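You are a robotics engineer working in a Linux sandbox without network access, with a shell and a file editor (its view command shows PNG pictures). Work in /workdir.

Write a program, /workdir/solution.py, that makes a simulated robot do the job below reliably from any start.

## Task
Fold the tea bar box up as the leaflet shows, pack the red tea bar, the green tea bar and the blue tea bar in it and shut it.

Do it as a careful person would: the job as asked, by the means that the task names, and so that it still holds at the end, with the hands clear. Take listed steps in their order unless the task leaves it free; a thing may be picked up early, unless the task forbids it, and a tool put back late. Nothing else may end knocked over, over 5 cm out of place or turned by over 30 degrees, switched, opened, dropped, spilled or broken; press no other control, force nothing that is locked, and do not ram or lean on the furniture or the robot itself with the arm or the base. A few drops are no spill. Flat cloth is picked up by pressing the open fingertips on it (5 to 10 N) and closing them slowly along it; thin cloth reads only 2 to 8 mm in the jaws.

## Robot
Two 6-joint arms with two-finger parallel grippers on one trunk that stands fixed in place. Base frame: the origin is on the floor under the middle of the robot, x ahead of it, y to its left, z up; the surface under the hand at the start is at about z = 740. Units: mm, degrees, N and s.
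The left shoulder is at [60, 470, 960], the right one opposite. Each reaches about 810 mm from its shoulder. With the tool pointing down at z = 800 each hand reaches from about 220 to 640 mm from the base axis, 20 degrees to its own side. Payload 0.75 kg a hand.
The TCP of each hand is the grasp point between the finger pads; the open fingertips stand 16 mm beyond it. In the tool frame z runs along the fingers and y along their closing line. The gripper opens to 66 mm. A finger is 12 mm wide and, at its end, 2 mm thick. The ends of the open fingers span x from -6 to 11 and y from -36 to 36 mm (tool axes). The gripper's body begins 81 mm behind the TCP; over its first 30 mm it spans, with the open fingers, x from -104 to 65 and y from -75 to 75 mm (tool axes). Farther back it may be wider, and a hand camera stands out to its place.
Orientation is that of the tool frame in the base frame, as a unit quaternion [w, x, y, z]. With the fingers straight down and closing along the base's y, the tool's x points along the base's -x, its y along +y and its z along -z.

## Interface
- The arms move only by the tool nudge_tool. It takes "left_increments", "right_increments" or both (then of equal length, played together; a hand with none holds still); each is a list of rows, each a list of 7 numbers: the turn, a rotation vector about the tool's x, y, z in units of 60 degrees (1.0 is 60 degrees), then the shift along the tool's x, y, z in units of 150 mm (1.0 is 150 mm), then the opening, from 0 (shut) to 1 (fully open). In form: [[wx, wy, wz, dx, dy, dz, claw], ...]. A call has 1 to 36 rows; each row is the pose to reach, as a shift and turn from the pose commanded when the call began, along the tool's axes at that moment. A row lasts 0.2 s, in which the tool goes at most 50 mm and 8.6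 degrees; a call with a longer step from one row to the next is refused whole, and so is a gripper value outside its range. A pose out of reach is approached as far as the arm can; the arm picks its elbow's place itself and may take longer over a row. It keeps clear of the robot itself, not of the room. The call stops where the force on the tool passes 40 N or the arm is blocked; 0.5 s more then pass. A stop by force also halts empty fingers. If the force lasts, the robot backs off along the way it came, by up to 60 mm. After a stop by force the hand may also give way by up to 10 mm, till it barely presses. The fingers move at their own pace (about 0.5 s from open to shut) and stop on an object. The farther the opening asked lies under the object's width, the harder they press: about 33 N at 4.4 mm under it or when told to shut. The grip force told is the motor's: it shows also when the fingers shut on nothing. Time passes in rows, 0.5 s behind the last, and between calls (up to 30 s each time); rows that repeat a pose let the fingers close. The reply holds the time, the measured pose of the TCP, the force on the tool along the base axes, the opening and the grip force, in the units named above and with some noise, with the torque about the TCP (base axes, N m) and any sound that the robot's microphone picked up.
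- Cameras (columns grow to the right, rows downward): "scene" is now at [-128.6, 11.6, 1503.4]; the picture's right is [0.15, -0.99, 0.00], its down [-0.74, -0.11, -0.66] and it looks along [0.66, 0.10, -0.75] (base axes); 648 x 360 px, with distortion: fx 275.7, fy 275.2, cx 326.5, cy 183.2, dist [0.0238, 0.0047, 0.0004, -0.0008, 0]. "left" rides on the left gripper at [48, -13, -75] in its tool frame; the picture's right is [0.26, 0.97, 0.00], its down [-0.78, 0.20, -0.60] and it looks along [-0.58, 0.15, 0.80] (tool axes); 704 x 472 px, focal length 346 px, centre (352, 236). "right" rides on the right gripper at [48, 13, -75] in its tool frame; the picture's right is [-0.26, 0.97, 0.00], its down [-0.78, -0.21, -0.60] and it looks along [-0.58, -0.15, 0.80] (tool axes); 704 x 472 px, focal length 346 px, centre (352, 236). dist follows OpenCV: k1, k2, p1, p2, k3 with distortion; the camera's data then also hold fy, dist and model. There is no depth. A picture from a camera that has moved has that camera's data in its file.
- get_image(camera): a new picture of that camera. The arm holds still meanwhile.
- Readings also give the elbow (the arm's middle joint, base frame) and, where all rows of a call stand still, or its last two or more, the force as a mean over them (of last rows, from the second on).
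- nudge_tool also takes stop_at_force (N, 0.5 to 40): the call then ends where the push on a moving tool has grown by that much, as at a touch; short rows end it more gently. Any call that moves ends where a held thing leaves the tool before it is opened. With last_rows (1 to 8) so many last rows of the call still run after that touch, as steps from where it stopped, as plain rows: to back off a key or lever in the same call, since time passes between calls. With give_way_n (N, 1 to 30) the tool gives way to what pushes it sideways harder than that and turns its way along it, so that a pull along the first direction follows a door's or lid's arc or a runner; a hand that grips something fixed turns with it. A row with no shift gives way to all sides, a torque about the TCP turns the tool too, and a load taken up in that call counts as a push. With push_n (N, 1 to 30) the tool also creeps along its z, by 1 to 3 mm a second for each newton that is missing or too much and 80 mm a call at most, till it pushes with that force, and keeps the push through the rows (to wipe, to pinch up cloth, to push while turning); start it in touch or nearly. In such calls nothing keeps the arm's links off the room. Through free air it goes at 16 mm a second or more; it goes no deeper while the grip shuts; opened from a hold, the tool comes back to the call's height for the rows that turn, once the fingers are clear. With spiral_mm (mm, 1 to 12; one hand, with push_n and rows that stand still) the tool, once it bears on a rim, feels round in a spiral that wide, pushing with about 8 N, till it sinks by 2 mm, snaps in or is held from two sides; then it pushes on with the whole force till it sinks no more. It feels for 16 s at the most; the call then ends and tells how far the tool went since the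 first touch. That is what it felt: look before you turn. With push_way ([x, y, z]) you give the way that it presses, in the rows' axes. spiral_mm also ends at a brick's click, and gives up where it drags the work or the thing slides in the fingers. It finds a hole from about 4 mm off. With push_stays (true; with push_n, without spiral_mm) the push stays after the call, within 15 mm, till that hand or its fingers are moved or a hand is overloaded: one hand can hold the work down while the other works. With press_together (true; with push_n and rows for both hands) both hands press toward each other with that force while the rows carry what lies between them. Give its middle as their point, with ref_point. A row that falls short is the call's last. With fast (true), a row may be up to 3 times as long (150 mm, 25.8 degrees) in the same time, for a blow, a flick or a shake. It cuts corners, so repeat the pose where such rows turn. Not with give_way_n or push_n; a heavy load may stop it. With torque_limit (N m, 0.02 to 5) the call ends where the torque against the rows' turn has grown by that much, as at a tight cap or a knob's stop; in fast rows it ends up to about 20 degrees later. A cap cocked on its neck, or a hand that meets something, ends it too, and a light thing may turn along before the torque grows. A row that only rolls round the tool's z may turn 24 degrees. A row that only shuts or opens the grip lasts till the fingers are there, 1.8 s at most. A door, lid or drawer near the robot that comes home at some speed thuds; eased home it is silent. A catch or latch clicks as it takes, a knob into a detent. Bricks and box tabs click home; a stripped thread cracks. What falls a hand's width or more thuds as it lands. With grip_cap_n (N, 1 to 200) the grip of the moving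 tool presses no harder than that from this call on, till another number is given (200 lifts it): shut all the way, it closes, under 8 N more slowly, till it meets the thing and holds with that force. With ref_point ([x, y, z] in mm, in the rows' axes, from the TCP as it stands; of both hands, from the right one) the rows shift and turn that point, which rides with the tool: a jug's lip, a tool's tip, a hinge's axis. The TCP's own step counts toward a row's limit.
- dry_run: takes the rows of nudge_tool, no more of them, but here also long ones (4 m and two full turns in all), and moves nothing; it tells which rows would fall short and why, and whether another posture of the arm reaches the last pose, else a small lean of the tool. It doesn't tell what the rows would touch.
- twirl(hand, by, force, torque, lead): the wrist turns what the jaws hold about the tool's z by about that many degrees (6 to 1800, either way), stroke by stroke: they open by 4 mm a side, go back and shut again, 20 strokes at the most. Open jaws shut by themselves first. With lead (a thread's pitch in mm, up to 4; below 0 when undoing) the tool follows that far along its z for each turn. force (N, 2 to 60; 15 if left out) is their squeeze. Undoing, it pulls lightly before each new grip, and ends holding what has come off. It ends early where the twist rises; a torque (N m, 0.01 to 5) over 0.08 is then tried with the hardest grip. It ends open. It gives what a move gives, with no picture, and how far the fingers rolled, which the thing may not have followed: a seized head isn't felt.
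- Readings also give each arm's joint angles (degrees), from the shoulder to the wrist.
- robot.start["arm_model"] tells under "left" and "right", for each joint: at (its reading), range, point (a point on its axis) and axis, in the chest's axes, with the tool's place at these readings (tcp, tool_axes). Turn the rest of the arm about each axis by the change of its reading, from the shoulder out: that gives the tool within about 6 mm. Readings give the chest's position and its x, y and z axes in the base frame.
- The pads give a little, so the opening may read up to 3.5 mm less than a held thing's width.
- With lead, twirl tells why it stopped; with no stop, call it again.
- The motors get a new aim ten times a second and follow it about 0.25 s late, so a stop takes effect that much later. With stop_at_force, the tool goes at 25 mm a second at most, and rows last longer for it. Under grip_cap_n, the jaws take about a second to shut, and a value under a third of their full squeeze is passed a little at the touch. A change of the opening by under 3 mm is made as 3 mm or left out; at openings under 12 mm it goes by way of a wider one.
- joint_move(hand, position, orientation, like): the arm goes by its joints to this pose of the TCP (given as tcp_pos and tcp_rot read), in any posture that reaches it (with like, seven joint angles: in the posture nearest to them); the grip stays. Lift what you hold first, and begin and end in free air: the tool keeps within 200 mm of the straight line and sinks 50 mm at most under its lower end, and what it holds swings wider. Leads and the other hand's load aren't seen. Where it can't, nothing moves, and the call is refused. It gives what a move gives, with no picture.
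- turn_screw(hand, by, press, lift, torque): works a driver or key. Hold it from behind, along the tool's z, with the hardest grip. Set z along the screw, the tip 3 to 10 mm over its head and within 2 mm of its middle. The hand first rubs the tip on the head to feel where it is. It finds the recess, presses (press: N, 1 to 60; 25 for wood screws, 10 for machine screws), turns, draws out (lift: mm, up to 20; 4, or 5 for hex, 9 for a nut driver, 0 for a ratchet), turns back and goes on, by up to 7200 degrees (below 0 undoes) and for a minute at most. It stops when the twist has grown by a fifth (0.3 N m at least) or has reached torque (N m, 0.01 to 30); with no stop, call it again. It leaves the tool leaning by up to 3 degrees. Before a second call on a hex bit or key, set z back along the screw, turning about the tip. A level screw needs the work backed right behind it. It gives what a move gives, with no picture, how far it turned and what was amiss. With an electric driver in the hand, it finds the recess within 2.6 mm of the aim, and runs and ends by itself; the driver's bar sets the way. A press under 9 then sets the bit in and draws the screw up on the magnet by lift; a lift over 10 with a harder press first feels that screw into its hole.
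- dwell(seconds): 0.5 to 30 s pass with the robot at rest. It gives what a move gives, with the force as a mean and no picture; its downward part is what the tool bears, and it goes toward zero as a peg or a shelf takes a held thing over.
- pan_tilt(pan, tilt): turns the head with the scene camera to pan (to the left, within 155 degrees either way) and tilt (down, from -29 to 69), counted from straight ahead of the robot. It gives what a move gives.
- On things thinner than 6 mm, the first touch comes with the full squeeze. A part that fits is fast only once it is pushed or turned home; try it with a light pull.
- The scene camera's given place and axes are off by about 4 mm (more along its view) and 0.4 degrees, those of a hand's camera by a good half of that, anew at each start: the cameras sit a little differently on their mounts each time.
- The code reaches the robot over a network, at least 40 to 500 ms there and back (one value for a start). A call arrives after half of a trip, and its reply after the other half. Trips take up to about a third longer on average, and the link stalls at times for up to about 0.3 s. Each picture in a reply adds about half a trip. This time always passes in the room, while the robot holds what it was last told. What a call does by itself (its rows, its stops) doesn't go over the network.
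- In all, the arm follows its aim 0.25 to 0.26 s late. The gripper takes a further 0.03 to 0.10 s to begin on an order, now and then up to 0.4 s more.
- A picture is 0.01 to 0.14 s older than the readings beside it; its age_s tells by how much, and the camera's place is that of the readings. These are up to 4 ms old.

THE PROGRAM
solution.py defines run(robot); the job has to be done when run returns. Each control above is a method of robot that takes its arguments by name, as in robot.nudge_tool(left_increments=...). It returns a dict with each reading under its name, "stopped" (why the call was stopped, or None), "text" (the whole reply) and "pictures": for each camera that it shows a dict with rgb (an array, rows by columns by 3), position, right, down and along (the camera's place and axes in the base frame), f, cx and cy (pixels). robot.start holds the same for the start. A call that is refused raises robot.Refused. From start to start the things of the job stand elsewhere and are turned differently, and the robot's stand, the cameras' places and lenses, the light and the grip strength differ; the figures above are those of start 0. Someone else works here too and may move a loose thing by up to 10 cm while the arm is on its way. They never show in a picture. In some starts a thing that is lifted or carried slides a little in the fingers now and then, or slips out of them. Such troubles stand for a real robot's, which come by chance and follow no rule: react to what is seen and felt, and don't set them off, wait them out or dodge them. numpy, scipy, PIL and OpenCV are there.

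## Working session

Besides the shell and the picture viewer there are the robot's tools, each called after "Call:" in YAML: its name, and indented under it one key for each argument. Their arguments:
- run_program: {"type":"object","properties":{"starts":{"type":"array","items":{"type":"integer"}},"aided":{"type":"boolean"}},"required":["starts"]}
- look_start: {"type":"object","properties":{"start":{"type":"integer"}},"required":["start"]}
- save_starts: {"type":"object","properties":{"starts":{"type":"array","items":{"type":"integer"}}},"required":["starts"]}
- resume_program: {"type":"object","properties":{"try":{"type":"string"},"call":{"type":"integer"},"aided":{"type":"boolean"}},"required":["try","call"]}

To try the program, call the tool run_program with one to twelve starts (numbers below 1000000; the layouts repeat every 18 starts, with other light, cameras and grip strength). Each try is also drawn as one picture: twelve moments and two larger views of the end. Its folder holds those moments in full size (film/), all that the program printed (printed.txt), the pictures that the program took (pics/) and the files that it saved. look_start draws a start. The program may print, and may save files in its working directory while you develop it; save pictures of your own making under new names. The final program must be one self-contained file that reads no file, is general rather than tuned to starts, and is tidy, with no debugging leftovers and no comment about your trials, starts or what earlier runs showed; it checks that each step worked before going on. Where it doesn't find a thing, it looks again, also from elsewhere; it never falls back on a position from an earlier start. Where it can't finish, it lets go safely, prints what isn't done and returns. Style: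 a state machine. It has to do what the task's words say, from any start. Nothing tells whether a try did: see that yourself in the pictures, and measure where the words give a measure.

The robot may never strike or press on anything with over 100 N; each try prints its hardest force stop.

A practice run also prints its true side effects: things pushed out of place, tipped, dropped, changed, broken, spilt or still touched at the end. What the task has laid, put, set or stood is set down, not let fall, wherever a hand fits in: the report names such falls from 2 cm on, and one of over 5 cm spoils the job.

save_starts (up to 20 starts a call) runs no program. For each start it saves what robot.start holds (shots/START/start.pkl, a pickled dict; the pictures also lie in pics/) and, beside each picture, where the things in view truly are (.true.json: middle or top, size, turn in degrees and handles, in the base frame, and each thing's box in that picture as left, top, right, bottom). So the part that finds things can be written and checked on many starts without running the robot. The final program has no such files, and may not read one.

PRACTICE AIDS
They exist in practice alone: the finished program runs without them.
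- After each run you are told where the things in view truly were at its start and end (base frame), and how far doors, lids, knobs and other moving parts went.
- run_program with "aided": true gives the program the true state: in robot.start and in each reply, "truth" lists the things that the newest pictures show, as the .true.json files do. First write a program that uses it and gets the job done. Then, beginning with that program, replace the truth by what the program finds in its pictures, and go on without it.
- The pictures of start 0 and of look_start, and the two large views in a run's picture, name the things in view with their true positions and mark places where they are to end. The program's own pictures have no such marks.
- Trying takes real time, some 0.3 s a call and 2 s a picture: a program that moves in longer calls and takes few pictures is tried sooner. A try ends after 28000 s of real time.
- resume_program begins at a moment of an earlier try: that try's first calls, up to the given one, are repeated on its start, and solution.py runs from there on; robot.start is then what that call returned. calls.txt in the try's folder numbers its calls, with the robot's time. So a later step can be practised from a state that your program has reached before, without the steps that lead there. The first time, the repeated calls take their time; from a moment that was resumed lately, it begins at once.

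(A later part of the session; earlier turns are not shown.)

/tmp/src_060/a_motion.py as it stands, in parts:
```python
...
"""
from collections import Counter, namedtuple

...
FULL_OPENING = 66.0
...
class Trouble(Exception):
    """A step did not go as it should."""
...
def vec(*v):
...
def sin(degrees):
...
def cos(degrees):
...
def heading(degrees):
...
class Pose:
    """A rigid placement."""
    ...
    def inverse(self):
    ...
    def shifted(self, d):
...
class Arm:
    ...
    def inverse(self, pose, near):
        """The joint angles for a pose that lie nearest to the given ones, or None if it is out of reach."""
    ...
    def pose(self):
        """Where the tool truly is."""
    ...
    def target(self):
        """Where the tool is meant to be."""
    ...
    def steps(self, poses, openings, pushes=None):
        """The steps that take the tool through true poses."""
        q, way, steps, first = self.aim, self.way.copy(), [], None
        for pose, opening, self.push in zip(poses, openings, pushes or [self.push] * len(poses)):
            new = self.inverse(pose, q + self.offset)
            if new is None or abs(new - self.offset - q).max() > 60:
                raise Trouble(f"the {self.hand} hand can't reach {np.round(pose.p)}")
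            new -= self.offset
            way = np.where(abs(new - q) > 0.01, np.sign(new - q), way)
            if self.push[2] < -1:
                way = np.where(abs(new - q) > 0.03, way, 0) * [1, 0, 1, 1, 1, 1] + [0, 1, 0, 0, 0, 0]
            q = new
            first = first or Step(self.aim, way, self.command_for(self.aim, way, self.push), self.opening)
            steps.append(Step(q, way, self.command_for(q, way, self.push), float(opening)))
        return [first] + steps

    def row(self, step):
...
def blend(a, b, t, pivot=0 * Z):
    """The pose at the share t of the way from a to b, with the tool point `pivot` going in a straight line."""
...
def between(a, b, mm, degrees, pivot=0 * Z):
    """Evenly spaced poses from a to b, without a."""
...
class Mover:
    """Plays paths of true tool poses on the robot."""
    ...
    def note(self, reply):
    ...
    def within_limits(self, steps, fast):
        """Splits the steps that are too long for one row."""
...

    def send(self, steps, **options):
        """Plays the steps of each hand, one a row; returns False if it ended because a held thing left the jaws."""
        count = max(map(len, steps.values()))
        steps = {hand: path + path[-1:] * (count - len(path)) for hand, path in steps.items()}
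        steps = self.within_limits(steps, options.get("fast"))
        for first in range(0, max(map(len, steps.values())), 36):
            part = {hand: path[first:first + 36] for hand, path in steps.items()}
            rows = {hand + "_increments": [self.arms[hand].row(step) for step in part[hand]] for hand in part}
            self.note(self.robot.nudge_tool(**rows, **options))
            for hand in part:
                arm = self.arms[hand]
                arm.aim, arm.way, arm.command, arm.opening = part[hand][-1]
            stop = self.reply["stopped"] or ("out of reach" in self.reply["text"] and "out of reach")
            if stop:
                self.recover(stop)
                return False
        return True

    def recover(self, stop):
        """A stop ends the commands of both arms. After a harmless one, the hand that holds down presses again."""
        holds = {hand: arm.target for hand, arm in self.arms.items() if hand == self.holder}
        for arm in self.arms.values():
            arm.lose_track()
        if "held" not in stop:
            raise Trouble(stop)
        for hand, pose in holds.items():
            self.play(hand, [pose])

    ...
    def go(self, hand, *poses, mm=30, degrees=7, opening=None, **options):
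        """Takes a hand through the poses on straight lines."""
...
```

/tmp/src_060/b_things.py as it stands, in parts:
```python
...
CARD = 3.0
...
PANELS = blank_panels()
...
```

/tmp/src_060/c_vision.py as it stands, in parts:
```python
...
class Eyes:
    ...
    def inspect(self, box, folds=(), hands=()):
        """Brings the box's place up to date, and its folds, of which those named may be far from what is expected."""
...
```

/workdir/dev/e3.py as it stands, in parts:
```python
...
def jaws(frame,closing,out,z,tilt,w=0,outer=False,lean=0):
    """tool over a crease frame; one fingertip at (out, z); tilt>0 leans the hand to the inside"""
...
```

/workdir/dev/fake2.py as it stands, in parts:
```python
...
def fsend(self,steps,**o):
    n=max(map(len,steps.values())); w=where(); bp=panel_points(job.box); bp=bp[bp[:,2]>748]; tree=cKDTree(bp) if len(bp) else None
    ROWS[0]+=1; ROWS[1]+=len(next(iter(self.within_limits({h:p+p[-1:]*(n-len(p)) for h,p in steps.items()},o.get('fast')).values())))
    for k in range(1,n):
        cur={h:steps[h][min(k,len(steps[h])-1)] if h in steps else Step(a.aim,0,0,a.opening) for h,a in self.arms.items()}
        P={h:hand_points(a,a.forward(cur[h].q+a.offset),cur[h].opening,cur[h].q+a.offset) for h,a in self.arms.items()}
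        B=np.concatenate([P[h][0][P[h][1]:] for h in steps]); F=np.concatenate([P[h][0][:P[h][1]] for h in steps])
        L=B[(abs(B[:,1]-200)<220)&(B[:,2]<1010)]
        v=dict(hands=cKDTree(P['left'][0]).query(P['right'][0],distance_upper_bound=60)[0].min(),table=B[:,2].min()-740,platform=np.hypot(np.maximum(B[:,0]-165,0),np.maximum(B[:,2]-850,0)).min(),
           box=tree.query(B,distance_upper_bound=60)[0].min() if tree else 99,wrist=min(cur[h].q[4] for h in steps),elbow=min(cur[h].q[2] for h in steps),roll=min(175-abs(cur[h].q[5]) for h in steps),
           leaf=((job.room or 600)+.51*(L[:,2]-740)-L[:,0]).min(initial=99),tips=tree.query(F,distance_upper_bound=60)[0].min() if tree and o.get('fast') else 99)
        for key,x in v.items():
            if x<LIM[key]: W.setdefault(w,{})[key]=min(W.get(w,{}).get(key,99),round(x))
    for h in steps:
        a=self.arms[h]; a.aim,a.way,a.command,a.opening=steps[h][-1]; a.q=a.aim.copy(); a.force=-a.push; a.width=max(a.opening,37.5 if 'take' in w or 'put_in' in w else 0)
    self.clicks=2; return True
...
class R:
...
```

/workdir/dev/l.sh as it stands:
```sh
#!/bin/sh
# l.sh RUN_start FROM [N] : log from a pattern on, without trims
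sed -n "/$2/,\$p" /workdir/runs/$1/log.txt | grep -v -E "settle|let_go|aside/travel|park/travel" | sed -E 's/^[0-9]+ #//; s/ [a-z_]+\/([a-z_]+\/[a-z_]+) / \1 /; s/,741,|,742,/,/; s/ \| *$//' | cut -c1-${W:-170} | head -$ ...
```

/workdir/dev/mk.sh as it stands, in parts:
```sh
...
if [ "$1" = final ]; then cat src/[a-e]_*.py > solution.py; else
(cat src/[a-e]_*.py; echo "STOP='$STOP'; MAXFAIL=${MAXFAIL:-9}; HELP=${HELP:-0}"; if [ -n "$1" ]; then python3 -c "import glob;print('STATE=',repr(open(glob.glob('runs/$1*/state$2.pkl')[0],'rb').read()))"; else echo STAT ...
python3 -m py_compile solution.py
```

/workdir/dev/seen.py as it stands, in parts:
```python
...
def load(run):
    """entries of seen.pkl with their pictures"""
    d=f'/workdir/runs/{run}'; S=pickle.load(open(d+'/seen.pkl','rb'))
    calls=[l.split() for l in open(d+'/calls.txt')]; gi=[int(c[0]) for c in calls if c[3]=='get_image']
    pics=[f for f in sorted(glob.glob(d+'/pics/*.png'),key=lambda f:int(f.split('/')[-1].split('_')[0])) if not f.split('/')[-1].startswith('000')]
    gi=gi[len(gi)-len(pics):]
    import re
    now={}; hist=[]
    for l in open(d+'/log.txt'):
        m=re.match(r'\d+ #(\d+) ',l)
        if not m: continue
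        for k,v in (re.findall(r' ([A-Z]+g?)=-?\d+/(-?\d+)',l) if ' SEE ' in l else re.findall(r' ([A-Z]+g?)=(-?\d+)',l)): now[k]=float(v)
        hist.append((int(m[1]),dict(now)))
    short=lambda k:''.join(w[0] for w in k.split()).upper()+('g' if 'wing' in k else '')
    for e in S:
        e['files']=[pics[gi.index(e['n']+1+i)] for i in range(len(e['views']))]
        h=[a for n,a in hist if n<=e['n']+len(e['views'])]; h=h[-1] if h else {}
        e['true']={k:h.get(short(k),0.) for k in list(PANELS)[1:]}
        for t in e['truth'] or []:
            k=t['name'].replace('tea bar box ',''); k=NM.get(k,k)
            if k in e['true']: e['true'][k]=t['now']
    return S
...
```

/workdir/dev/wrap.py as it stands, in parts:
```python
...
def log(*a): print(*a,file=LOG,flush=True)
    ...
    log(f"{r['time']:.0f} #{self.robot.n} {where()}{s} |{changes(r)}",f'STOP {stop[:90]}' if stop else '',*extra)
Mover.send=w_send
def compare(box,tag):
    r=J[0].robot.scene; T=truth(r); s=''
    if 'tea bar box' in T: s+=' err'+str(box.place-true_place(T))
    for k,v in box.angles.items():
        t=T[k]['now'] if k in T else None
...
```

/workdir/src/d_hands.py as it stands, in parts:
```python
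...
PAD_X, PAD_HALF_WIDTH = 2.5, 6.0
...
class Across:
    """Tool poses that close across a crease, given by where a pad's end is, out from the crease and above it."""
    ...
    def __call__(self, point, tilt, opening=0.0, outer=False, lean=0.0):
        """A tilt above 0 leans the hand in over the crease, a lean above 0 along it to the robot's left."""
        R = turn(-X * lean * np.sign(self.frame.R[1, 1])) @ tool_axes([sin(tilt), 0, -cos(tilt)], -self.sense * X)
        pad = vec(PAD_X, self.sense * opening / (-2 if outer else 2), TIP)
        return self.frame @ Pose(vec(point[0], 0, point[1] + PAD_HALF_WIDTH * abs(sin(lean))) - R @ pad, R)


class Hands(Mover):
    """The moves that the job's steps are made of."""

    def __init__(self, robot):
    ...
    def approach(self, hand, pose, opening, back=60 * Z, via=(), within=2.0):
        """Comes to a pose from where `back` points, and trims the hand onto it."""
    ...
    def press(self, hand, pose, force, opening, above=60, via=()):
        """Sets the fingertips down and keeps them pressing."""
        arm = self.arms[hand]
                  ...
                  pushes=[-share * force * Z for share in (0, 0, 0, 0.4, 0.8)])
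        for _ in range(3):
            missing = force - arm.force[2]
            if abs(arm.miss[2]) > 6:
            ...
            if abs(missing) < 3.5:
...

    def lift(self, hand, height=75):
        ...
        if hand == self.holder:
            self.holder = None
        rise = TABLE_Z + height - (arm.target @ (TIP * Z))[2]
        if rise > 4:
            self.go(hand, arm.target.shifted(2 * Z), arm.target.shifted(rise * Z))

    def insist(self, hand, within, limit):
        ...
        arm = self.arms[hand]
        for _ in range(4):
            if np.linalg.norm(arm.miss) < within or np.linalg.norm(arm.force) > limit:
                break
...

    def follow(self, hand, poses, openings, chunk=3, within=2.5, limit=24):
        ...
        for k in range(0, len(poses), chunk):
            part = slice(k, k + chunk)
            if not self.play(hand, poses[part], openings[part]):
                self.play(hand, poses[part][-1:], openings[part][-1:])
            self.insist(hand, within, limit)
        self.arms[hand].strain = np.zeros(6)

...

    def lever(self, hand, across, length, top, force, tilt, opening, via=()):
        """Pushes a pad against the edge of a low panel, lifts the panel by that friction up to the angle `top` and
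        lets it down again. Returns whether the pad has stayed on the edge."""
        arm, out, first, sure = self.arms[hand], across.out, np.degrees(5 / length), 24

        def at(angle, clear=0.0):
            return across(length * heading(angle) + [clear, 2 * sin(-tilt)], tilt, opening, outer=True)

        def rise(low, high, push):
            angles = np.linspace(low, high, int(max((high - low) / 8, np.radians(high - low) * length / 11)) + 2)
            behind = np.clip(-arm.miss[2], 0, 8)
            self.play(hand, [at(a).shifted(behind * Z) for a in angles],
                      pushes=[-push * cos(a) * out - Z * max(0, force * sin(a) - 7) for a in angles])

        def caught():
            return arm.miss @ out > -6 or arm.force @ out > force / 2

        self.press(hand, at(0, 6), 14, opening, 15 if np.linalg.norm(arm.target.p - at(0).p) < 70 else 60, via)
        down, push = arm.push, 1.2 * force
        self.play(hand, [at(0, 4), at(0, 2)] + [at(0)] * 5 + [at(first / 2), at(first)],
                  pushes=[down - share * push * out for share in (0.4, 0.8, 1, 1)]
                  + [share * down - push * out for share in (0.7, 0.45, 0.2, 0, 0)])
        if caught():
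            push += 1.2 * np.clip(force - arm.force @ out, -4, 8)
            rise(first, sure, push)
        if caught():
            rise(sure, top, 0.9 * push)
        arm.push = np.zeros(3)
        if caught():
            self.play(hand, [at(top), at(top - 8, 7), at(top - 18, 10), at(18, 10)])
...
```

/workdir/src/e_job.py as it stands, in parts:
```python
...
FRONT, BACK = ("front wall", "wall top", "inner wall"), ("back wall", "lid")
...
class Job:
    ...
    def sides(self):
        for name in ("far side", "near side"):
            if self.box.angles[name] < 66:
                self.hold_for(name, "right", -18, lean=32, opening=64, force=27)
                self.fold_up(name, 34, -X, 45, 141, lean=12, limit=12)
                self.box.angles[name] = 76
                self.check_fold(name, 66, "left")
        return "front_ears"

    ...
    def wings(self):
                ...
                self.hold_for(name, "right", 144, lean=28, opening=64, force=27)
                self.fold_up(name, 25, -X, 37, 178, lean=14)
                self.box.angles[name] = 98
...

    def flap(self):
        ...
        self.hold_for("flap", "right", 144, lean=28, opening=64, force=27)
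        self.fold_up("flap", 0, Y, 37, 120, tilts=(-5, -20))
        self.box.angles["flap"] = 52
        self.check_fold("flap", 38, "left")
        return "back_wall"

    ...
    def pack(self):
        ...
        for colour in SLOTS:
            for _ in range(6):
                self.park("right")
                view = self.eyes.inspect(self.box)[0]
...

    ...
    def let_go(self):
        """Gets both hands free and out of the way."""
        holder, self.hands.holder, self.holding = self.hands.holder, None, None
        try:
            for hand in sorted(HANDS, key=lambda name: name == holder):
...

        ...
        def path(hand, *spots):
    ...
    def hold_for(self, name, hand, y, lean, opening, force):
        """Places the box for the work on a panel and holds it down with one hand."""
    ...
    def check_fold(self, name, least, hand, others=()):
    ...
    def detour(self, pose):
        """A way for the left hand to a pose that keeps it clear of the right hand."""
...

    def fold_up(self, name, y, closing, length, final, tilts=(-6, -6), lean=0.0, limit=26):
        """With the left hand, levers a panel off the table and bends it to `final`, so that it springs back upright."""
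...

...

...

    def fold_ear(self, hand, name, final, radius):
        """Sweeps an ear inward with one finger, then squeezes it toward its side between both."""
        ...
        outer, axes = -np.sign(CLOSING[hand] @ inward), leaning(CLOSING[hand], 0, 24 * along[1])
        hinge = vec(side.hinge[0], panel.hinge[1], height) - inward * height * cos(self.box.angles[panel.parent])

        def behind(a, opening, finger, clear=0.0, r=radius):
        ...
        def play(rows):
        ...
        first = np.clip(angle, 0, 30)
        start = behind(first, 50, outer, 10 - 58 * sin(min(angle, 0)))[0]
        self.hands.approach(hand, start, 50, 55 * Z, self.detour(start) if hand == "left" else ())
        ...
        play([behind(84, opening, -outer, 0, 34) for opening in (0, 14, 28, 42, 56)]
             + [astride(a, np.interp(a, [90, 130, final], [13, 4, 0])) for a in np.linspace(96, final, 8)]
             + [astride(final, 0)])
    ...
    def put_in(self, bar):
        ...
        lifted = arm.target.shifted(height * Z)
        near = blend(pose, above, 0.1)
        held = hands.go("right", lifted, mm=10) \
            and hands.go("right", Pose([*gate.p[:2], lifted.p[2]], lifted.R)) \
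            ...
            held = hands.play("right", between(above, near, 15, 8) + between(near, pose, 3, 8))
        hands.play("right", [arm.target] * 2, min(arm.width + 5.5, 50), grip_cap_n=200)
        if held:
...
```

```bash
cd /workdir; for s in 1 3 8; do echo "== $s"; W=165 dev/l.sh 061_start$s "STATE front_wall" 46 | grep -vE "press/approach|hold_for/press|lever/press|release" | sed -E 's/ L\([-0-9,]+\) e\([-0-9,]+\) F(\([-0-9,]+\)) w0 R/ LF\1 R/' | awk '/STATE/{n++} n<2'; done
```

```text
== 1
151 STATE front_wall
157 SEE front_wall/hold_for [374.6  57.1   2.1] err[-2.6  1.3  0.3] NS=72/72 NFE=84/84 NBE=93/91 FS=74/73 FFE=87/82 FBE=92/92
160 raise_front/lever LF(1,6,25) R(-44,-152,7) e(0,2,-2) F(0,-11,-1) w32 | FW=2 
161 lever/rise LF(0,5,23) R(-45,-148,27) e(-1,2,0) F(-2,-14,1) w32 | FW=4 WT=10 IW=10 
162 lever/rise LF(1,2,23) R(-45,-134,43) e(-1,-6,-7) F(-3,-10,6) w31 | FW=-0 WT=33 IW=18 
163 raise_front/lever LF(0,1,25) R(-43,-161,22) e(1,1,1) F(0,0,0) w30 | WT=12 IW=3 
164 front_wall/raise_front R(-43,-175,3) e(2,-2,0) F(-2,-1,1) w0
165 front_wall/raise_front R(-40,-83,59) e(4,-4,1) F(-1,-3,1) w66 | FW=85 WT=25 IW=11 NFE=89 FFE=89 
166 roll_front/follow R(-39,-70,56) e(5,-2,3) F(-2,-4,3) w66 | FW=95 WT=28 NFE=106 FFE=107 
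167 follow/insist R(-40,-68,55) e(5,-1,2) F(0,-3,4) w66 | IW=12 
168 follow/insist R(-40,-68,55) e(5,-1,2) F(1,-3,4) w66 | WT=30 
169 follow/insist R(-40,-67,55) e(5,0,1) F(2,-1,3) w66 | NFE=110 FS=71 FFE=110 
170 follow/insist R(-43,-67,54) e(2,0,0) F(3,0,4) w66 | NS=70 
171 roll_front/follow R(-45,-56,47) e(-1,-2,1) F(0,-3,7) w53 | FW=101 WT=46 IW=15 NFE=133 FS=70 FFE=134 
172 roll_front/follow R(-45,-50,50) e(0,1,15) F(-5,-13,21) w43 | FW=104 WT=51 NFE=145 FS=71 FFE=144 
173 roll_front/follow R(-45,-48,53) e(0,5,23) F(-5,-12,24) w39 | WT=52 NFE=147 FFE=146 
174 roll_front/follow R(-44,-47,53) e(0,0,0) F(0,0,5) w40 | box(378,59,1,0) STOP stopped in row 3 (right hand): the force on the tool passed its limit at 40 N (the r
!! front_wall: stopped in row 3 (right hand): the force on the tool passed its limit at 40 N (the readings are from after the stop); the commanded pose is now the me
== 3
177 STATE front_wall
186 SEE front_wall/hold_for [372.7  58.6  -0.4] err[ 1.5  2.  -0.3] NS=78/77 NFE=84/83 NBE=93/97 FS=71/71 FFE=86/84 FBE=95/93
189 raise_front/lever LF(0,6,27) R(-46,-153,10) e(-2,1,0) F(-3,-14,-3) w32 | FW=3 
190 lever/rise LF(0,5,27) R(-46,-150,26) e(-2,0,1) F(-4,-12,0) w31 | WT=10 IW=10 
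191 lever/rise LF(0,2,26) R(-48,-123,49) e(-4,5,0) F(-1,-2,1) w30 | FW=1 WT=-0 IW=-0 
192 raise_front/lever LF(1,-1,27) R(-46,-162,20) e(-1,0,0) F(0,0,1) w30
193 front_wall/raise_front R(-40,-174,5) e(5,0,2) F(-2,-1,2) w0
194 front_wall/raise_front R(-42,-81,60) e(2,-1,2) F(-1,-2,0) w66
195 roll_front/follow R(-43,-68,55) e(2,0,1) F(-1,-1,0) w66
196 roll_front/follow R(-43,-55,47) e(2,-1,1) F(-1,-3,0) w53
197 roll_front/follow R(-42,-54,36) e(3,-2,1) F(-1,-3,0) w45
198 follow/insist R(-43,-51,35) e(2,0,0) F(-2,-3,0) w45 | NFE=85 
199 roll_front/follow R(-44,-53,30) e(1,0,1) F(-1,-3,0) w41
200 roll_front/follow R(-42,-57,15) e(3,-2,0) F(0,1,2) w38 | NFE=84 
201 follow/insist R(-42,-58,13) e(2,-4,-2) F(-1,-2,2) w38
202 follow/insist R(-45,-58,11) e(-1,-3,-3) F(-2,-3,0) w38
203 follow/insist R(-44,-56,11) e(1,-1,-3) F(1,0,0) w38
204 follow/insist R(-45,-56,12) e(0,-2,-3) F(-1,-2,0) w38
205 roll_front/follow R(-44,-54,9) e(0,3,3) F(0,1,0) w31 | NFE=91 
206 follow/insist R(-47,-57,7) e(-3,0,1) F(-1,-1,1) w31 | NFE=87 
207 follow/insist R(-46,-55,7) e(-1,2,0) F(1,1,1) w31 | NFE=90 
208 follow/insist R(-46,-57,7) e(-2,0,0) F(-1,-3,0) w31 | NFE=87 
209 follow/insist R(-46,-57,7) e(-2,0,0) F(0,-2,0) w31
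210 front_wall/roll_front R(-44,-68,8) e(1,0,0) F(1,4,0) w2 | NFE=90 
211 front_wall/roll_front R(-42,-71,3) e(2,-3,-1) F(1,-1,13) w3 | NS=84 NFE=87 
212 front_wall/roll_front R(-42,-71,3) e(2,-3,-1) F(1,-1,17) w3
213 front_wall/roll_front R(-43,-65,90) e(1,0,0) F(0,0,-1) w22 | NS=78 NFE=83 
215 SEE front_wall [372.1  58.7  -0.6] err[ 1.3  1.5 -0.6] WT=85/-0 IW=95/-0 NS=78/78 NFE=84/83 NBE=93/97 FS=71/71 FFE=85/84 FBE=95/93
  OVERRIDE wall top 85 0
  OVERRIDE inner wall 95 0
!! front_wall: the tabs have not clicked home
== 8
177 STATE front_wall
183 SEE front_wall/hold_for [378.3  54.5   1.3] err[5.7 1.9 0.2] NS=73/73 NFE=83/83 NBE=93/92 FS=75/74 FFE=86/82 FBE=92/92
189 raise_front/lever LF(2,6,26) R(-48,-153,10) e(-3,1,1) F(-3,-13,-2) w33 | FW=3 
190 lever/rise LF(1,4,24) R(-48,-148,29) e(-3,2,4) F(-3,-14,1) w33 | WT=12 IW=12 
191 lever/rise LF(1,2,23) R(-48,-132,46) e(-4,-4,-3) F(-2,-9,5) w32 | FW=-0 WT=40 IW=16 box(372,54,1,0) 
192 raise_front/lever LF(1,-2,24) R(-45,-162,25) e(0,-1,5) F(0,0,0) w30 | WT=16 IW=2 
193 front_wall/raise_front R(-45,-172,7) e(0,1,4) F(-1,-1,2) w0
194 front_wall/raise_front R(-43,-80,62) e(1,0,4) F(-2,-2,2) w66 | FW=80 WT=36 IW=11 NFE=86 FFE=86 
195 roll_front/follow R(-44,-66,59) e(1,2,5) F(-1,-2,5) w66 | FW=92 NFE=102 FFE=102 
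196 follow/insist R(-44,-66,56) e(1,1,3) F(-2,-2,4) w66 | FW=94 NFE=104 FFE=104 
197 follow/insist R(-43,-65,56) e(1,2,2) F(0,-1,4) w66
198 follow/insist R(-44,-65,55) e(1,3,2) F(1,1,5) w66 | NFE=106 FFE=106 
199 follow/insist R(-44,-66,54) e(1,1,0) F(1,0,4) w66
200 roll_front/follow R(-44,-60,48) e(0,-6,2) F(-7,-14,16) w51 | FW=96 WT=44 IW=23 NS=76 NFE=115 FS=76 FFE=115 
201 follow/insist R(-44,-58,46) e(1,-4,0) F(-8,-20,19) w51 | IW=27 NFE=117 FFE=122 
202 roll_front/follow R(-43,-55,50) e(0,0,0) F(-1,-2,6) w47 | WT=48 NS=78 box(373,56,1,0) STOP stopped in row 5 (right hand): the force on the tool passed its limit 
!! front_wall: stopped in row 5 (right hand): the force on the tool passed its limit at 41 N (the readings are from after the stop); the commanded pose is now the me
```

```bash
cd /workdir; for s in 5 12 13; do echo "== $s"; W=150 dev/l.sh 061_start$s "STATE sides" 190 | grep -vE "press/approach|hold_for/press|lever/press|release|drag|slide_box" | sed -E 's/ R\([-0-9,]+\) e\([-0-9,]+\) F(\([-0-9,]+\)) w[0-9]+( \||$)/ RF\1\2/' | grep -vE "insist.*w2[0-9]$" | head -$((s==5?26:48)); done
```

```text
== 5
55 STATE sides
75 SEE hold_for/place_for [372.   54.3   0.8] err[-2.7  1.  -0.4]
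79 SEE sides/hold_for [371.3  54.8   0.9] err[-3.1  1.2 -0.2]
82 fold_up/lever L(95,36,4) e(-4,0,-5) F(16,-1,-2) w66 RF(-6,0,21) | box(373,53,2,0) 
83 lever/rise L(91,37,20) e(-4,1,-7) F(14,-2,-2) w66 RF(-4,1,23) | FS=21 
84 lever/rise L(51,23,14) e(-36,-14,-28) F(2,-4,-2) w66 RF(-4,-3,22) | FS=5 box(371,54,2,0) 
85 fold_up/lever L(106,38,56) e(1,2,-3) F(-3,3,0) w66 RF(0,-1,21)
87 SEE sides/fold_up [367.9  56.8   2.8] err[-3.1  3.   0.3] FS=1/5
92 fold_up/lever L(96,34,8) e(-3,-2,-1) F(14,-1,0) w66 RF(-8,-4,25) | FS=11 
93 lever/rise L(91,35,22) e(-4,-2,-1) F(13,0,-1) w66 RF(-6,-1,24) | FS=30 
94 lever/rise L(85,40,23) e(-1,4,-13) F(14,-3,2) w66 RF(-6,0,21) | FS=32 box(367,55,5,0) 
95 fold_up/lever L(105,37,18) e(-1,1,1) F(-4,2,1) w66 RF(0,-2,24) | FS=12 
96 sides/fold_up L(102,38,7) e(0,2,2) F(4,-4,0) w66
97 sides/fold_up L(58,37,37) e(0,0,2) F(2,-2,-1) w22
98 fold_up/follow L(51,36,30) e(3,0,3) F(2,-1,-1) w22
100 sides/fold_up L(81,38,100) e(-1,1,0) F(0,0,-1) w22
102 SEE sides/check_fold [363.3  58.2   4.9] err[-3.5  3.2  0.1] FS=3/12
  OVERRIDE far side 3 12
!! sides: the far side stands at 12 degrees only
108 STATE sides
115 SEE sides/hold_for [363.8  58.3   4.8] err[-4.2  1.9 -0.1] FS=11/12
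118 fold_up/lever L(94,34,7) e(-4,-3,-2) F(13,0,0) w66 RF(-3,4,27) | FS=16 
119 lever/rise L(88,34,21) e(-7,-3,-3) F(13,-1,2) w66 RF(-3,3,27) | FS=35 
120 lever/rise L(81,35,27) e(-5,-2,-10) F(12,-4,3) w66 RF(-2,3,26) | FS=47 box(366,55,6,0) 
121 fold_up/lever L(106,36,20) e(-1,-1,3) F(-3,2,0) w66 RF(2,-1,32) | FS=20 
122 sides/fold_up L(105,35,7) e(2,-2,1) F(2,-2,-1) w66
== 12
66 STATE sides
74 SEE hold_for/place_for [376.8  54.1  -1.5] err[-1.2 -0.5  0.2]
78 SEE sides/hold_for [377.5  54.8  -1.5] err[-0.3  0.2  0.2]
81 fold_up/lever L(95,37,5) e(-3,1,-4) F(15,-1,-2) w66 RF(-7,1,26) | box(375,54,-1,0) 
82 lever/rise L(93,38,20) e(-2,2,-6) F(15,-2,-2) w66 RF(-6,0,28) | FS=20 
83 lever/rise L(53,22,15) e(-33,-14,-26) F(4,-3,-1) w66 RF(-4,-1,31) | FS=6 box(373,55,1,0) 
84 fold_up/lever L(103,37,60) e(-1,1,1) F(-3,2,0) w66 RF(-1,0,30)
86 SEE sides/fold_up [374.4  54.1   0.2] err[ 1.2 -0.7 -0.5] FS=5/6
89 fold_up/lever L(96,35,6) e(-2,-1,-3) F(15,-2,-2) w66 RF(-7,-1,30) | FS=7 
90 lever/rise L(92,36,21) e(-2,-1,-4) F(14,-3,-1) w66 RF(-7,-1,31) | FS=27 
91 lever/rise L(86,38,28) e(0,1,-10) F(13,-4,3) w66 RF(-4,0,28) | FS=39 
92 fold_up/lever L(105,34,19) e(-1,-2,2) F(-3,3,0) w66 RF(0,1,29) | FS=15 
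93 sides/fold_up L(102,37,4) e(0,0,-2) F(4,-3,-1) w66
94 sides/fold_up L(65,40,35) e(8,3,0) F(7,-4,-1) w23 | FS=105 
95 fold_up/follow L(60,40,33) e(11,3,6) F(5,-2,2) w23 | FS=115 
96 follow/insist L(56,40,31) e(7,3,4) F(5,0,1) w23 | FS=123 
97 follow/insist L(53,40,30) e(4,4,3) F(5,1,0) w23 | FS=128 
98 follow/insist L(49,39,29) e(0,2,2) F(3,3,2) w23 | FS=134 
100 sides/fold_up L(80,34,98) e(-3,-2,-2) F(1,0,-1) w22 | FS=74 
102 SEE sides/check_fold [373.4  54.8   1.3] err[ 1.6 -0.6 -0.4] FS=75/74
105 fold_up/lever L(-98,36,6) e(0,-1,-2) F(-15,1,-3) w66 RF(7,1,28) | NS=3 
106 lever/rise L(-94,36,23) e(0,-1,-2) F(-15,3,-1) w66 RF(6,1,27) | NS=24 
107 lever/rise L(-92,36,26) e(-6,-1,-10) F(-10,-1,-1) w66 RF(5,-1,26) | NS=29 
108 fold_up/lever L(-104,38,19) e(3,1,1) F(1,-1,1) w66 RF(-1,-1,31) | NS=9 
109 sides/fold_up L(-102,34,7) e(0,-2,1) F(-1,1,1) w66
110 sides/fold_up L(-64,31,38) e(-7,-6,3) F(-4,3,4) w22 | NS=108 
111 fold_up/follow L(-53,31,32) e(-5,-6,5) F(-4,4,7) w22 | NS=126 
113 sides/fold_up L(-80,38,99) e(3,1,-1) F(0,1,-2) w22 | NS=68 
115 SEE sides/check_fold [374.4  55.1   0.5] err[ 0.6  0.5 -0.4] NS=70/68 FS=75/74
115 STATE front_ears
123 SEE front_ears/hold_for [374.6  55.2   0.5] err[ 0.8  0.2 -0.2] NS=70/68 FS=75/74
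124 fold_ear/approach RF(-2,-2,1)
125 front_ears/fold_ear RF(2,1,-1) | NFE=100 
126 front_ears/fold_ear RF(-3,-3,2) | NS=81 NFE=156 
127 front_ears/fold_ear RF(0,0,-2) | NS=69 NFE=84 
129 SEE front_ears/check_fold [374.8  54.8   0.6] err[ 1.  -0.2 -0.1] NS=70/69 NFE=82/84 FS=75/74
130 fold_ear/approach RF(-2,-2,1)
131 front_ears/fold_ear RF(-2,-3,1) | FFE=101 
132 front_ears/fold_ear RF(-3,-2,1) | FS=81 FFE=155 
133 front_ears/fold_ear RF(0,0,-2) | FS=74 FFE=82 
135 SEE front_ears/check_fold [375.4  55.1   0.9] err[ 1.6 -0.1  0.2] NS=70/69 NFE=84 FS=75/74 FFE=83/82
135 STATE back_ears
140 SEE back_ears/hold_for [374.8  55.9   0.9] err[3.  0.1 0.2] NS=70/69 NFE=84/84 FS=75/74 FFE=83/82
141 fold_ear/approach L(82,110,19) e(4,0,3) F(-1,0,1) w50
144 back_ears/fold_ear L(55,72,15) e(0,2,-1) F(-2,2,1) w0 | FBE=100 
146 fold_ear/recover RF(-4,-5,20) | FS=81 FBE=169 
146 back_ears/fold_ear L(86,36,16) e(0,0,0) F(-1,0,0) w12
149 recover/recover RF(-5,-6,24) | FS=84 box(375,56,0,0) 
== 13
103 STATE sides
107 SEE sides/hold_for [352.2  48.2   3.2] err[-3.6  0.4 -0. ]
113 fold_up/lever L(94,38,5) e(-4,2,-3) F(18,-3,-1) w66 RF(-5,1,28) | FS=3 box(353,47,4,0) 
114 lever/rise L(65,23,19) e(-30,-14,-6) F(1,-5,-1) w66 RF(-4,1,25)
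115 fold_up/lever L(107,41,58) e(2,4,-1) F(-3,3,1) w66 RF(-3,-4,31)
117 SEE sides/fold_up [349.4  48.1   4.6] err[-2.6  1.1 -0.2] FS=-3/2
120 fold_up/lever L(95,37,6) e(-3,1,-3) F(17,-3,-1) w66 RF(-7,-2,27) | FS=6 box(351,47,5,0) 
121 lever/rise L(92,38,21) e(-3,1,-3) F(13,-2,-1) w66 RF(-5,0,30) | FS=26 
122 lever/rise L(87,41,25) e(1,5,-13) F(15,-5,1) w66 RF(-5,0,27) | FS=32 box(349,48,6,0) 
123 fold_up/lever L(108,35,19) e(1,-1,2) F(-3,2,1) w66 RF(-2,-1,32) | FS=11 
124 sides/fold_up L(101,39,3) e(-1,2,-3) F(3,-3,-1) w66
125 sides/fold_up L(66,41,40) e(9,4,6) F(5,-3,2) w22 | FS=98 
126 fold_up/follow L(57,41,34) e(9,4,7) F(5,-2,4) w22 | FS=114 
127 follow/insist L(53,41,32) e(5,4,5) F(2,2,2) w22 | FS=121 
128 follow/insist L(50,40,30) e(1,3,3) F(2,4,4) w22 | FS=128 
131 sides/fold_up L(82,36,100) e(0,0,0) F(0,0,-2) w22 | FS=72 
133 SEE sides/check_fold [345.7  49.2   6.2] err[-3.3  1.  -0.1] FS=72/72
152 SEE hold_for/place_for [371.4  50.7   0.9] err[-2.9  2.1 -0.3] FS=72
155 SEE sides/hold_for [371.   50.5   1. ] err[-3.6  0.9 -0.1] FS=72/72
160 fold_up/lever L(-98,35,5) e(1,-1,-4) F(-15,2,-2) w66 RF(6,0,22) | NS=2 
161 lever/rise L(-93,36,25) e(2,-1,0) F(-13,2,0) w66 RF(6,3,21) | NS=29 
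162 lever/rise L(-90,36,29) e(-4,-1,-6) F(-11,0,1) w66 RF(4,0,21) | NS=34 
163 fold_up/lever L(-106,40,15) e(0,3,-3) F(1,-1,0) w66 RF(4,6,20) | NS=12 
164 sides/fold_up L(-104,35,4) e(-2,-1,-1) F(-1,2,1) w66
165 sides/fold_up L(-71,31,36) e(-14,-6,1) F(-5,1,3) w22 | NS=90 box(380,46,-1,0) 
166 fold_up/follow L(-56,30,28) e(-7,-7,1) F(-4,2,5) w22 | NS=121 
167 follow/insist L(-53,30,26) e(-4,-7,-1) F(-4,-1,0) w22 | NS=128 
168 follow/insist L(-49,33,26) e(-1,-4,-1) F(-3,-4,2) w22 | NS=133 
171 sides/fold_up L(-81,38,99) e(1,1,-1) F(0,1,-2) w22 | NS=76 
173 SEE sides/check_fold [374.2  47.2  -1.1] err[-5.4  1.  -0.4] NS=80/76 FS=72/72
173 STATE front_ears
179 SEE front_ears/hold_for [374.2  47.   -1. ] err[-5.2  0.8 -0.4] NS=80/76 FS=72/72
180 fold_ear/approach RF(0,-2,1)
182 front_ears/fold_ear RF(2,0,-1) | NFE=94 
183 front_ears/fold_ear RF(-2,-3,1) | NS=86 NFE=154 
184 front_ears/fold_ear RF(0,0,-2) | NS=76 NFE=83 
186 SEE front_ears/check_fold [375.1  46.4  -0.5] err[-4.3  0.2  0.1] NS=78/76 NFE=82/83 FS=72/72
198 SEE hold_for/place_for [350.4  51.8  -0.7] err[-4.2  0.2  0.5] NS=78 NFE=82/83 FS=72
203 SEE front_ears/hold_for [350.8  51.8  -0.8] err[-3.9  0.4  0.2] NS=78/76 NFE=82/83 FS=72/72
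204 fold_ear/approach RF(-2,-1,1)
207 front_ears/fold_ear RF(-2,-2,1) | FFE=101 
208 front_ears/fold_ear RF(-4,-17,5) | FS=55 FFE=137 box(359,55,1,0) 
209 front_ears/fold_ear RF(0,0,-1) | FS=72 FFE=72 
211 SEE front_ears/check_fold [353.8  55.1   0.7] err[-5.6 -0.1 -0.5] NS=78/76 NFE=84 FS=73/72 FFE=77/72
211 STATE back_ears
218 SEE back_ears/hold_for [353.9  55.1   0.8] err[-5.5  0.3 -0.4] NS=78/76 NFE=84/83 FS=73/72 FFE=77/72
219 fold_ear/approach L(92,111,24) e(14,0,8) F(3,3,6) w50 | FS=50 FBE=-6 
!! back_ears: the left hand met something on its way
```

```bash
cd /workdir; W=230 dev/l.sh 061_start12 "STATE back_ears" 60 | grep -vE "press/approach|hold_for/press|release"| head -44; grep -h STOP runs/06*/log.txt | grep -v "force on" | cut -c1-260
```

```text
135 STATE back_ears
140 SEE back_ears/hold_for [374.8  55.9   0.9] err[3.  0.1 0.2] NS=70/69 NFE=84/84 FS=75/74 FFE=83/82
141 fold_ear/approach L(82,110,19) e(4,0,3) F(-1,0,1) w50
144 back_ears/fold_ear L(55,72,15) e(0,2,-1) F(-2,2,1) w0 | FBE=100 
146 fold_ear/recover R(-2,-109,2) e(-2,-2,-1) F(-4,-5,20) w59 | FS=81 FBE=169 
146 back_ears/fold_ear L(86,36,16) e(0,0,0) F(-1,0,0) w12
149 recover/recover R(-1,-109,2) e(-1,-2,-1) F(-5,-6,24) w59 | FS=84 box(375,56,0,0) 
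149 fold_ear/recover R(-1,-109,2) e(-1,-2,-1) F(-5,-6,24) w59
149 back_ears/fold_ear L(87,35,17) e(0,0,0) F(0,0,2) w11
151 SEE back_ears/check_fold [375.3  56.1   0.4] err[0.7 0.3 0.2] NS=70/68 NFE=84/84 FS=75/81 FFE=83/82 FBE=42/169
  OVERRIDE far side 75 81
  OVERRIDE far back ear 42 169
154 approach/recover R(-4,-99,3) e(-5,8,-1) F(2,9,16) w60 | FS=75 FBE=98 box(336,72,17,0) 
154 fold_ear/approach L(-17,120,59) e(0,0,0) F(0,0,-1) w49
155 back_ears/fold_ear L(-58,70,15) e(-1,0,-1) F(2,-2,-2) w0
156 back_ears/fold_ear L(-90,32,16) e(-1,0,0) F(1,-1,-1) w8
157 back_ears/fold_ear L(-86,88,85) e(0,1,-1) F(0,1,-1) w62
159 SEE back_ears/check_fold [337.6  71.7  17.5] err[2.  1.1 0.3] NS=68/68 NFE=84/84 FS=80/75 FFE=83/82 FBE=169/98
  OVERRIDE far back ear 169 98
!! back_ears: the near back ear stands at 0 degrees only
167 STATE back_ears
170 drag/press L(2,184,3) e(-1,1,0) F(1,1,12) w60
172 drag/press R(2,-94,2) e(-1,1,-1) F(1,0,11) w60
173 slide_box/drag L(82,143,3) e(-5,0,0) F(-7,6,13) w60 R(1,-117,2) e(-2,4,-1) F(2,4,12) w60 | box(367,54,2,0) 
174 drag/insist L(83,143,3) e(-5,-1,0) F(-7,7,19) w59
175 drag/insist L(84,142,3) e(-3,-2,0) F(-8,6,17) w59
176 drag/insist R(1,-118,2) e(-2,3,-1) F(-2,2,8) w60
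177 drag/lift L(83,143,87) e(-4,0,-3) F(0,0,-2) w60
178 drag/lift R(2,-119,92) e(-2,2,2) F(0,0,0) w60 | box(368,52,2,0) 
181 SEE hold_for/place_for [371.2  52.8   1.2] err[ 3.2  0.5 -0.5] NS=68 NFE=84/84 FS=79 FFE=83/82 FBE=98
185 SEE back_ears/hold_for [370.4  53.    1.5] err[ 2.6  0.6 -0.2] NS=68/68 NFE=84/84 FS=79/74 FFE=83/82 FBE=98/98
186 fold_ear/approach L(-82,109,16) e(-2,-2,0) F(-1,1,2) w50
188 back_ears/fold_ear L(-54,73,15) e(3,3,-1) F(2,0,-3) w0 | NS=58 NBE=95 
189 back_ears/fold_ear L(-89,56,6) e(0,25,-10) F(-6,24,11) w12 | NS=62 NBE=129 box(374,38,4,0) 
190 back_ears/fold_ear L(-87,89,85) e(-1,2,-1) F(0,0,-2) w61 | NS=54 NBE=69 
192 SEE back_ears/check_fold [370.9  40.5   3.8] err[-1.9  2.9 -1.1] NS=68/54 NFE=84/83 NBE=93/69 FS=78/74 FFE=83/82 FBE=98
  OVERRIDE near side 68 54
  OVERRIDE near back ear 93 69
!! back_ears: the near back ear stands at 69 degrees only
198 STATE back_ears
198 END
199 SEE end [370.9  40.5   3.8] err[-2.8  3.2 -0.5] NS=54 NFE=84/83 NBE=69/69 FS=78 FFE=83 FBE=98/98
```

```bash
cd /workdir; python3 - <<'EOF'
p='src/a_motion.py'; s=open(p).read()
s=s.replace('from collections import','import re\nfrom collections import')
s=s.replace('''        self.holder = None
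        self.arms =''','''        self.holder = None
        self.carrying = False
        self.arms =''')
a=s.index('    def send(self'); b=s.index('    def recover(')
s=s[:a]+'''    def send(self, steps, **options):
        """Plays the steps of each hand, one a row; returns False if it ended because a carried thing left the jaws."""
        count = max(map(len, steps.values()))
        steps = {hand: path + path[-1:] * (count - len(path)) for hand, path in steps.items()}
        while all(steps.values()):
            steps = self.within_limits(steps, options.get("fast"))
            part = {hand: path[:36] for hand, path in steps.items()}
            rows = {hand + "_increments": [self.arms[hand].row(step) for step in part[hand]] for hand in part}
            self.note(self.robot.nudge_tool(**rows, **options))
            for hand in part:
                arm = self.arms[hand]
                arm.aim, arm.way, arm.command, arm.opening = part[hand][-1]
            stop, played = self.reply["stopped"] or ("out of reach" in self.reply["text"] and "out of reach"), 36
            if stop:
                self.recover(stop)
                if self.carrying:
                    return False
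                played = int((re.findall(r"row (\\d+)", stop) or [1])[0])
            steps = {hand: path[played:] for hand, path in steps.items()}
        return True

'''+s[b:]
s=s.replace('''            if self.push[2] < -1:
                way''','''            if self.push[2] < -1 and pose.p[2] < height + 1.5:
                way''')
s=s.replace('''        q, way, steps, first = self.aim, self.way.copy(), [], None
''','''        q, way, height, steps, first = self.aim, self.way.copy(), self.target.p[2], [], None
''')
s=s.replace('''            q = new
            first = first or''','''            q, height = new, pose.p[2]
            first = first or''')
open(p,'w').write(s)

p='src/d_hands.py'; s=open(p).read()
i=s.index('    def lever(')
s=s[:i]+'''    def lever(self, hand, across, length, top, force, tilt, opening, via=()):
        """Pushes a pad against the edge of a low panel, lifts the panel by that friction up to the angle `top` and
        lets it down again. Returns whether the pad has stayed on the edge."""
        arm, out = self.arms[hand], across.out

        def at(angle, clear=0.0):
            return across(length * heading(angle) + [clear, 2 * sin(-tilt)], tilt, opening, outer=True)

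        def caught(angle):
            return arm.force @ across.towards(angle) > 0.3 * force

        self.press(hand, at(0, 6), 14, opening, 15 if np.linalg.norm(arm.target.p - at(0).p) < 70 else 60, via)
        down, push = arm.push, 1.2 * force
        self.play(hand, [at(0, 4), at(0, 2)] + [at(0)] * 4,
                  pushes=[weight * down - share * push * out
                          for weight, share in zip((1, 1, 1, 1, 0.7, 0.45), (0.4, 0.8, 1, 1, 1, 1))])
        if caught(0):
            push += 1.2 * np.clip(force - arm.force @ out, -4, 8)
            angles = np.linspace(0, top, int(top / 8) + 2)[1:]
            self.play(hand, [at(0)] + [at(a) for a in angles],
                      pushes=[-push * out] + [-push * cos(a) * out - Z * max(0, force * sin(a) - 5) for a in angles])
        arm.push = np.zeros(3)
        if caught(top):
            self.play(hand, [at(top), at(top - 8, 7), at(top - 18, 10), at(18, 10)])
            return True
        over = at(90, (arm.pose.p - at(90).p) @ out).shifted(10 * Z)
        self.play(hand, [over, over, at(90, length + 6).shifted(10 * Z)])
        return False
'''
s=s.replace('''        return self.frame @ Pose(vec(point[0], 0, point[1] + PAD_HALF_WIDTH * abs(sin(lean))) - R @ pad, R)
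''','''        return self.frame @ Pose(vec(point[0], 0, point[1] + PAD_HALF_WIDTH * abs(sin(lean))) - R @ pad, R)

    def towards(self, angle):
        """The direction of a panel that is folded by that angle."""
        return cos(angle) * self.out + sin(angle) * self.frame.R[:, 2]
''')
s=s.replace('''            part = slice(k, k + chunk)
            if not self.play(hand, poses[part], openings[part]):
                self.play(hand, poses[part][-1:], openings[part][-1:])
''','''            self.play(hand, poses[k:k + chunk], openings[k:k + chunk])
''')
s=s.replace('''        for _ in range(4):
            if np.linalg.norm(arm.miss) < within or''','''        for _ in range(3):
            if np.linalg.norm(arm.miss) < within or''')
open(p,'w').write(s)

p='src/e_job.py'; s=open(p).read()
s=s.replace('''            if self.box.angles[name] < 66:
                self.hold_for(name, "right", -18, lean=32, opening=64, force=27)
                self.fold_up(name, 34, -X, 45, 141, lean=12, limit=12)
                self.box.angles[name] = 76
                self.check_fold(name, 66, "left")
''','''            if self.box.angles[name] < 81:
                self.hold_for(name, "right", -18, lean=32, opening=64, force=27)
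                self.fold_up(name, 34, -X, 45, 158 + 3 * self.failures["sides"], lean=12)
                ears = [name.replace("side", ear) for ear in ("front ear", "back ear")]
                self.box.angles.update({name: 88, ears[0]: -30, ears[1]: -30})
                self.check_fold(name, 81, "left", ears)
''')
s=s.replace('self.fold_up(name, 25, -X, 37, 178, lean=14)','self.fold_up(name, 25, -X, 37, 174, lean=14, limit=18)')
s=s.replace('''        self.fold_up("flap", 0, Y, 37, 120, tilts=(-5, -20))
        self.box.angles["flap"] = 52
        self.check_fold("flap", 38, "left")''','''        self.fold_up("flap", 0, Y, 37, 100 + 8 * self.failures["flap"], tilts=(-5, -20))
        self.box.angles["flap"] = 52
        self.check_fold("flap", 42, "left")''')
a=s.index('    def fold_up(self'); b=s.index('    def fold_ear(')
s=s[:a]+'''    def fold_up(self, name, y, closing, length, final, tilts=(-6, -6), lean=0.0, limit=31):
        """With the left hand, levers a panel off the table and bends it to `final`, from where it springs back."""
        hands, box, arm = self.hands, self.box, self.arms["left"]

        def crease():
            return Across(box.crease(name, y * PANELS[name].outward[0]), closing)

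        for _ in range(5):
            via = self.detour(crease()((length, 0), 0))
            if box.angles[name] > 24:
                break
            if hands.lever("left", crease(), length, 44, 16, tilts[0], FULL_OPENING, via):
                box.angles[name] = 15
                self.eyes.inspect(box)
                break
            self.eyes.inspect(box, [name], ["left"])
        else:
            raise Trouble(f"the finger slips off the {name}'s edge")
        across, first = crease(), box.angles[name]

        def edge(a):
            return length * heading(a) + CARD / 2 * (heading(a - 90) + [0, 1])

        def opening(a):
            return np.interp(a, [40, 105], [FULL_OPENING, 22])

        def behind(a, clear=0.0):
            tilt = np.interp(a, [40, 125], tilts)
            below = np.interp(a, [35, 70], [min(edge(first)[1] - 2, 7), 7])
            point = edge(a) - below * heading(max(a, 86 + tilt)) + clear * heading(max(a - 90, 0))
            return across(point, tilt, opening(a), True, np.interp(a, [40, 110], [0, lean]))

        def push(a):
            return -np.interp(a, [30, 80], [7, 0]) * across.towards(a) + (1 + a / 30) * across.towards(a + 90)

        def reached():
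            out, _, up = across.frame.inverse() @ (across.frame @ vec(*edge(aim), 0)[[0, 2, 1]]
                                                   - 7 * across.towards(aim) + arm.miss)
            return np.degrees(np.arctan2(up - CARD / 2, out) + CARD / 2 / length) % 360

        if first > 24:
            hands.approach("left", behind(first, 10), opening(first), via=via)
        else:
            hands.go("left", behind(first, 9), behind(first, 6), mm=10)
        aim = min(final, 128)
        angles = np.linspace(first, aim, int((aim - first) / 11) + 2)
        hands.play("left", [behind(a) for a in (first, *angles)], [opening(a) for a in (first, first, *angles[:-1])],
                   [push(a) for a in (first, *angles)])
        for force in (6, 12, 17, 21, 24, 24, 24):
            if reached() > final - 3 or np.linalg.norm(arm.force) > limit:
                break
            aim = min(reached() + 9, final)
            hands.play("left", [behind(aim)], pushes=[force * across.towards(aim + 90)])
        arm.push = np.zeros(3)
        back = [behind(a, 2) for a in np.linspace(aim, max(0.57 * final + 1.5, 88), 5)]
        hands.play("left", back + between(back[-1], back[-1].shifted(60 * Z + 10 * across.out), 20, 8))

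'''+s[b:]
s=s.replace('''        hinge = vec(side.hinge[0], panel.hinge[1], height) - inward * height * cos(self.box.angles[panel.parent])
''','''        slant = cos(self.box.angles[panel.parent])
        hinge, spare = vec(side.hinge[0], panel.hinge[1], height) - inward * height * slant, max(28 * slant, 0)
''')
s=s.replace("10 - 58 * sin(min(angle, 0)))[0]","10 + spare - 58 * sin(min(angle, 0)))[0]")
s=s.replace("[13, 4, 0])) for a in np.linspace(96","[13 + spare, 4 + spare, 0])) for a in np.linspace(96")
s=s.replace('''        for _ in range(4):
            if sum(box.angles[name] for name in FRONT) > 24:''','''        for _ in range(6):
            if sum(box.angles[name] for name in FRONT) > 24:''')
s=s.replace('''        near = blend(pose, above, 0.1)
''','''        near, hands.carrying = blend(pose, above, 0.1), True
''')
s=s.replace('''        hands.play("right", [arm.target] * 2, min(arm.width + 5.5, 50), grip_cap_n=200)''','''        hands.carrying = False
        hands.play("right", [arm.target] * 2, min(arm.width + 5.5, 50), grip_cap_n=200)''')
s=s.replace('''        holder, self.hands.holder, self.holding = self.hands.holder, None, None
''','''        holder, self.hands.holder, self.holding, self.hands.carrying = self.hands.holder, None, None, False
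''')
open(p,'w').write(s)
p='dev/wrap.py'; s=open(p).read()
s=s.replace('''Mover.send=w_send''','''Mover.send=w_send
_rec=Mover.recover
def w_rec(self,stop):
    log('  REC',stop[:150]); return _rec(self,stop)
Mover.recover=w_rec''')
open(p,'w').write(s)
EOF
sed -i 's/a.force=-a.push;/a.force=-a.push;/' dev/fake2.py; python3 dev/fake2.py all 3 5 2>&1 | head -30; tail -5 runs/061_start5/log.txt | cut -c1-200
```

```text
== 3 The box is folded, packed and shut.
 room 584.0 [233, 1732] green1[ 571.  -37. -122.]>[ 556. -252. -122.] blue1[ 445. -132.  116.]>[ 444. -252.  116.] red1[ 296. -107.  -26.]>[ 300. -236.  -26.] card2[415.  97. -14.]>[375.  52.   0.] card1[375.  52.   0.]>[375. -50.   0.]
     sides/fold_up/lever {'hands': 19}
     sides/fold_up {'hands': 18}
     front_wall/roll_front/follow {'hands': 14, 'box': 3}
     front_wall/roll_front {'hands': 17, 'box': 2}
     back_wall/raise_back/follow {'box': 8}
     back_wall/raise_back {'box': 2}
     shut/tuck_lid/approach {'tips': 2}
     shut/tuck_lid {'box': 1}
== 5 The box is folded, packed and shut.
 room 604.0 [223, 1652] card2[411.  59.  30.]>[375.  52.   0.] card1[375.  52.   0.]>[375. -50.   0.] blue1[ 623. -276.  -62.]>[ 572. -284.  -62.]
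     sides/fold_up/lever {'hands': 19}
     sides/fold_up {'hands': 18}
     front_wall/roll_front/follow {'hands': 14, 'box': 3}
     front_wall/roll_front {'hands': 17, 'box': 2}
     back_wall/raise_back/follow {'box': 8}
     back_wall/raise_back {'box': 2}
     shut/tuck_lid/approach {'tips': 2}
     shut/tuck_lid {'box': 1}
265 #157 let_go/park/travel L(-75,351,226) e(3,-2,2) F(1,-2,0) w66 | 
268 #159 let_go/park/travel R(-92,-396,212) e(0,1,-2) F(2,2,0) w64 | 
268 #159 STATE sides
268 #159 END
268 #160 SEE end [369.5  49.5   1.9] err[-3.1  3.2 -0.1] FS=77
```

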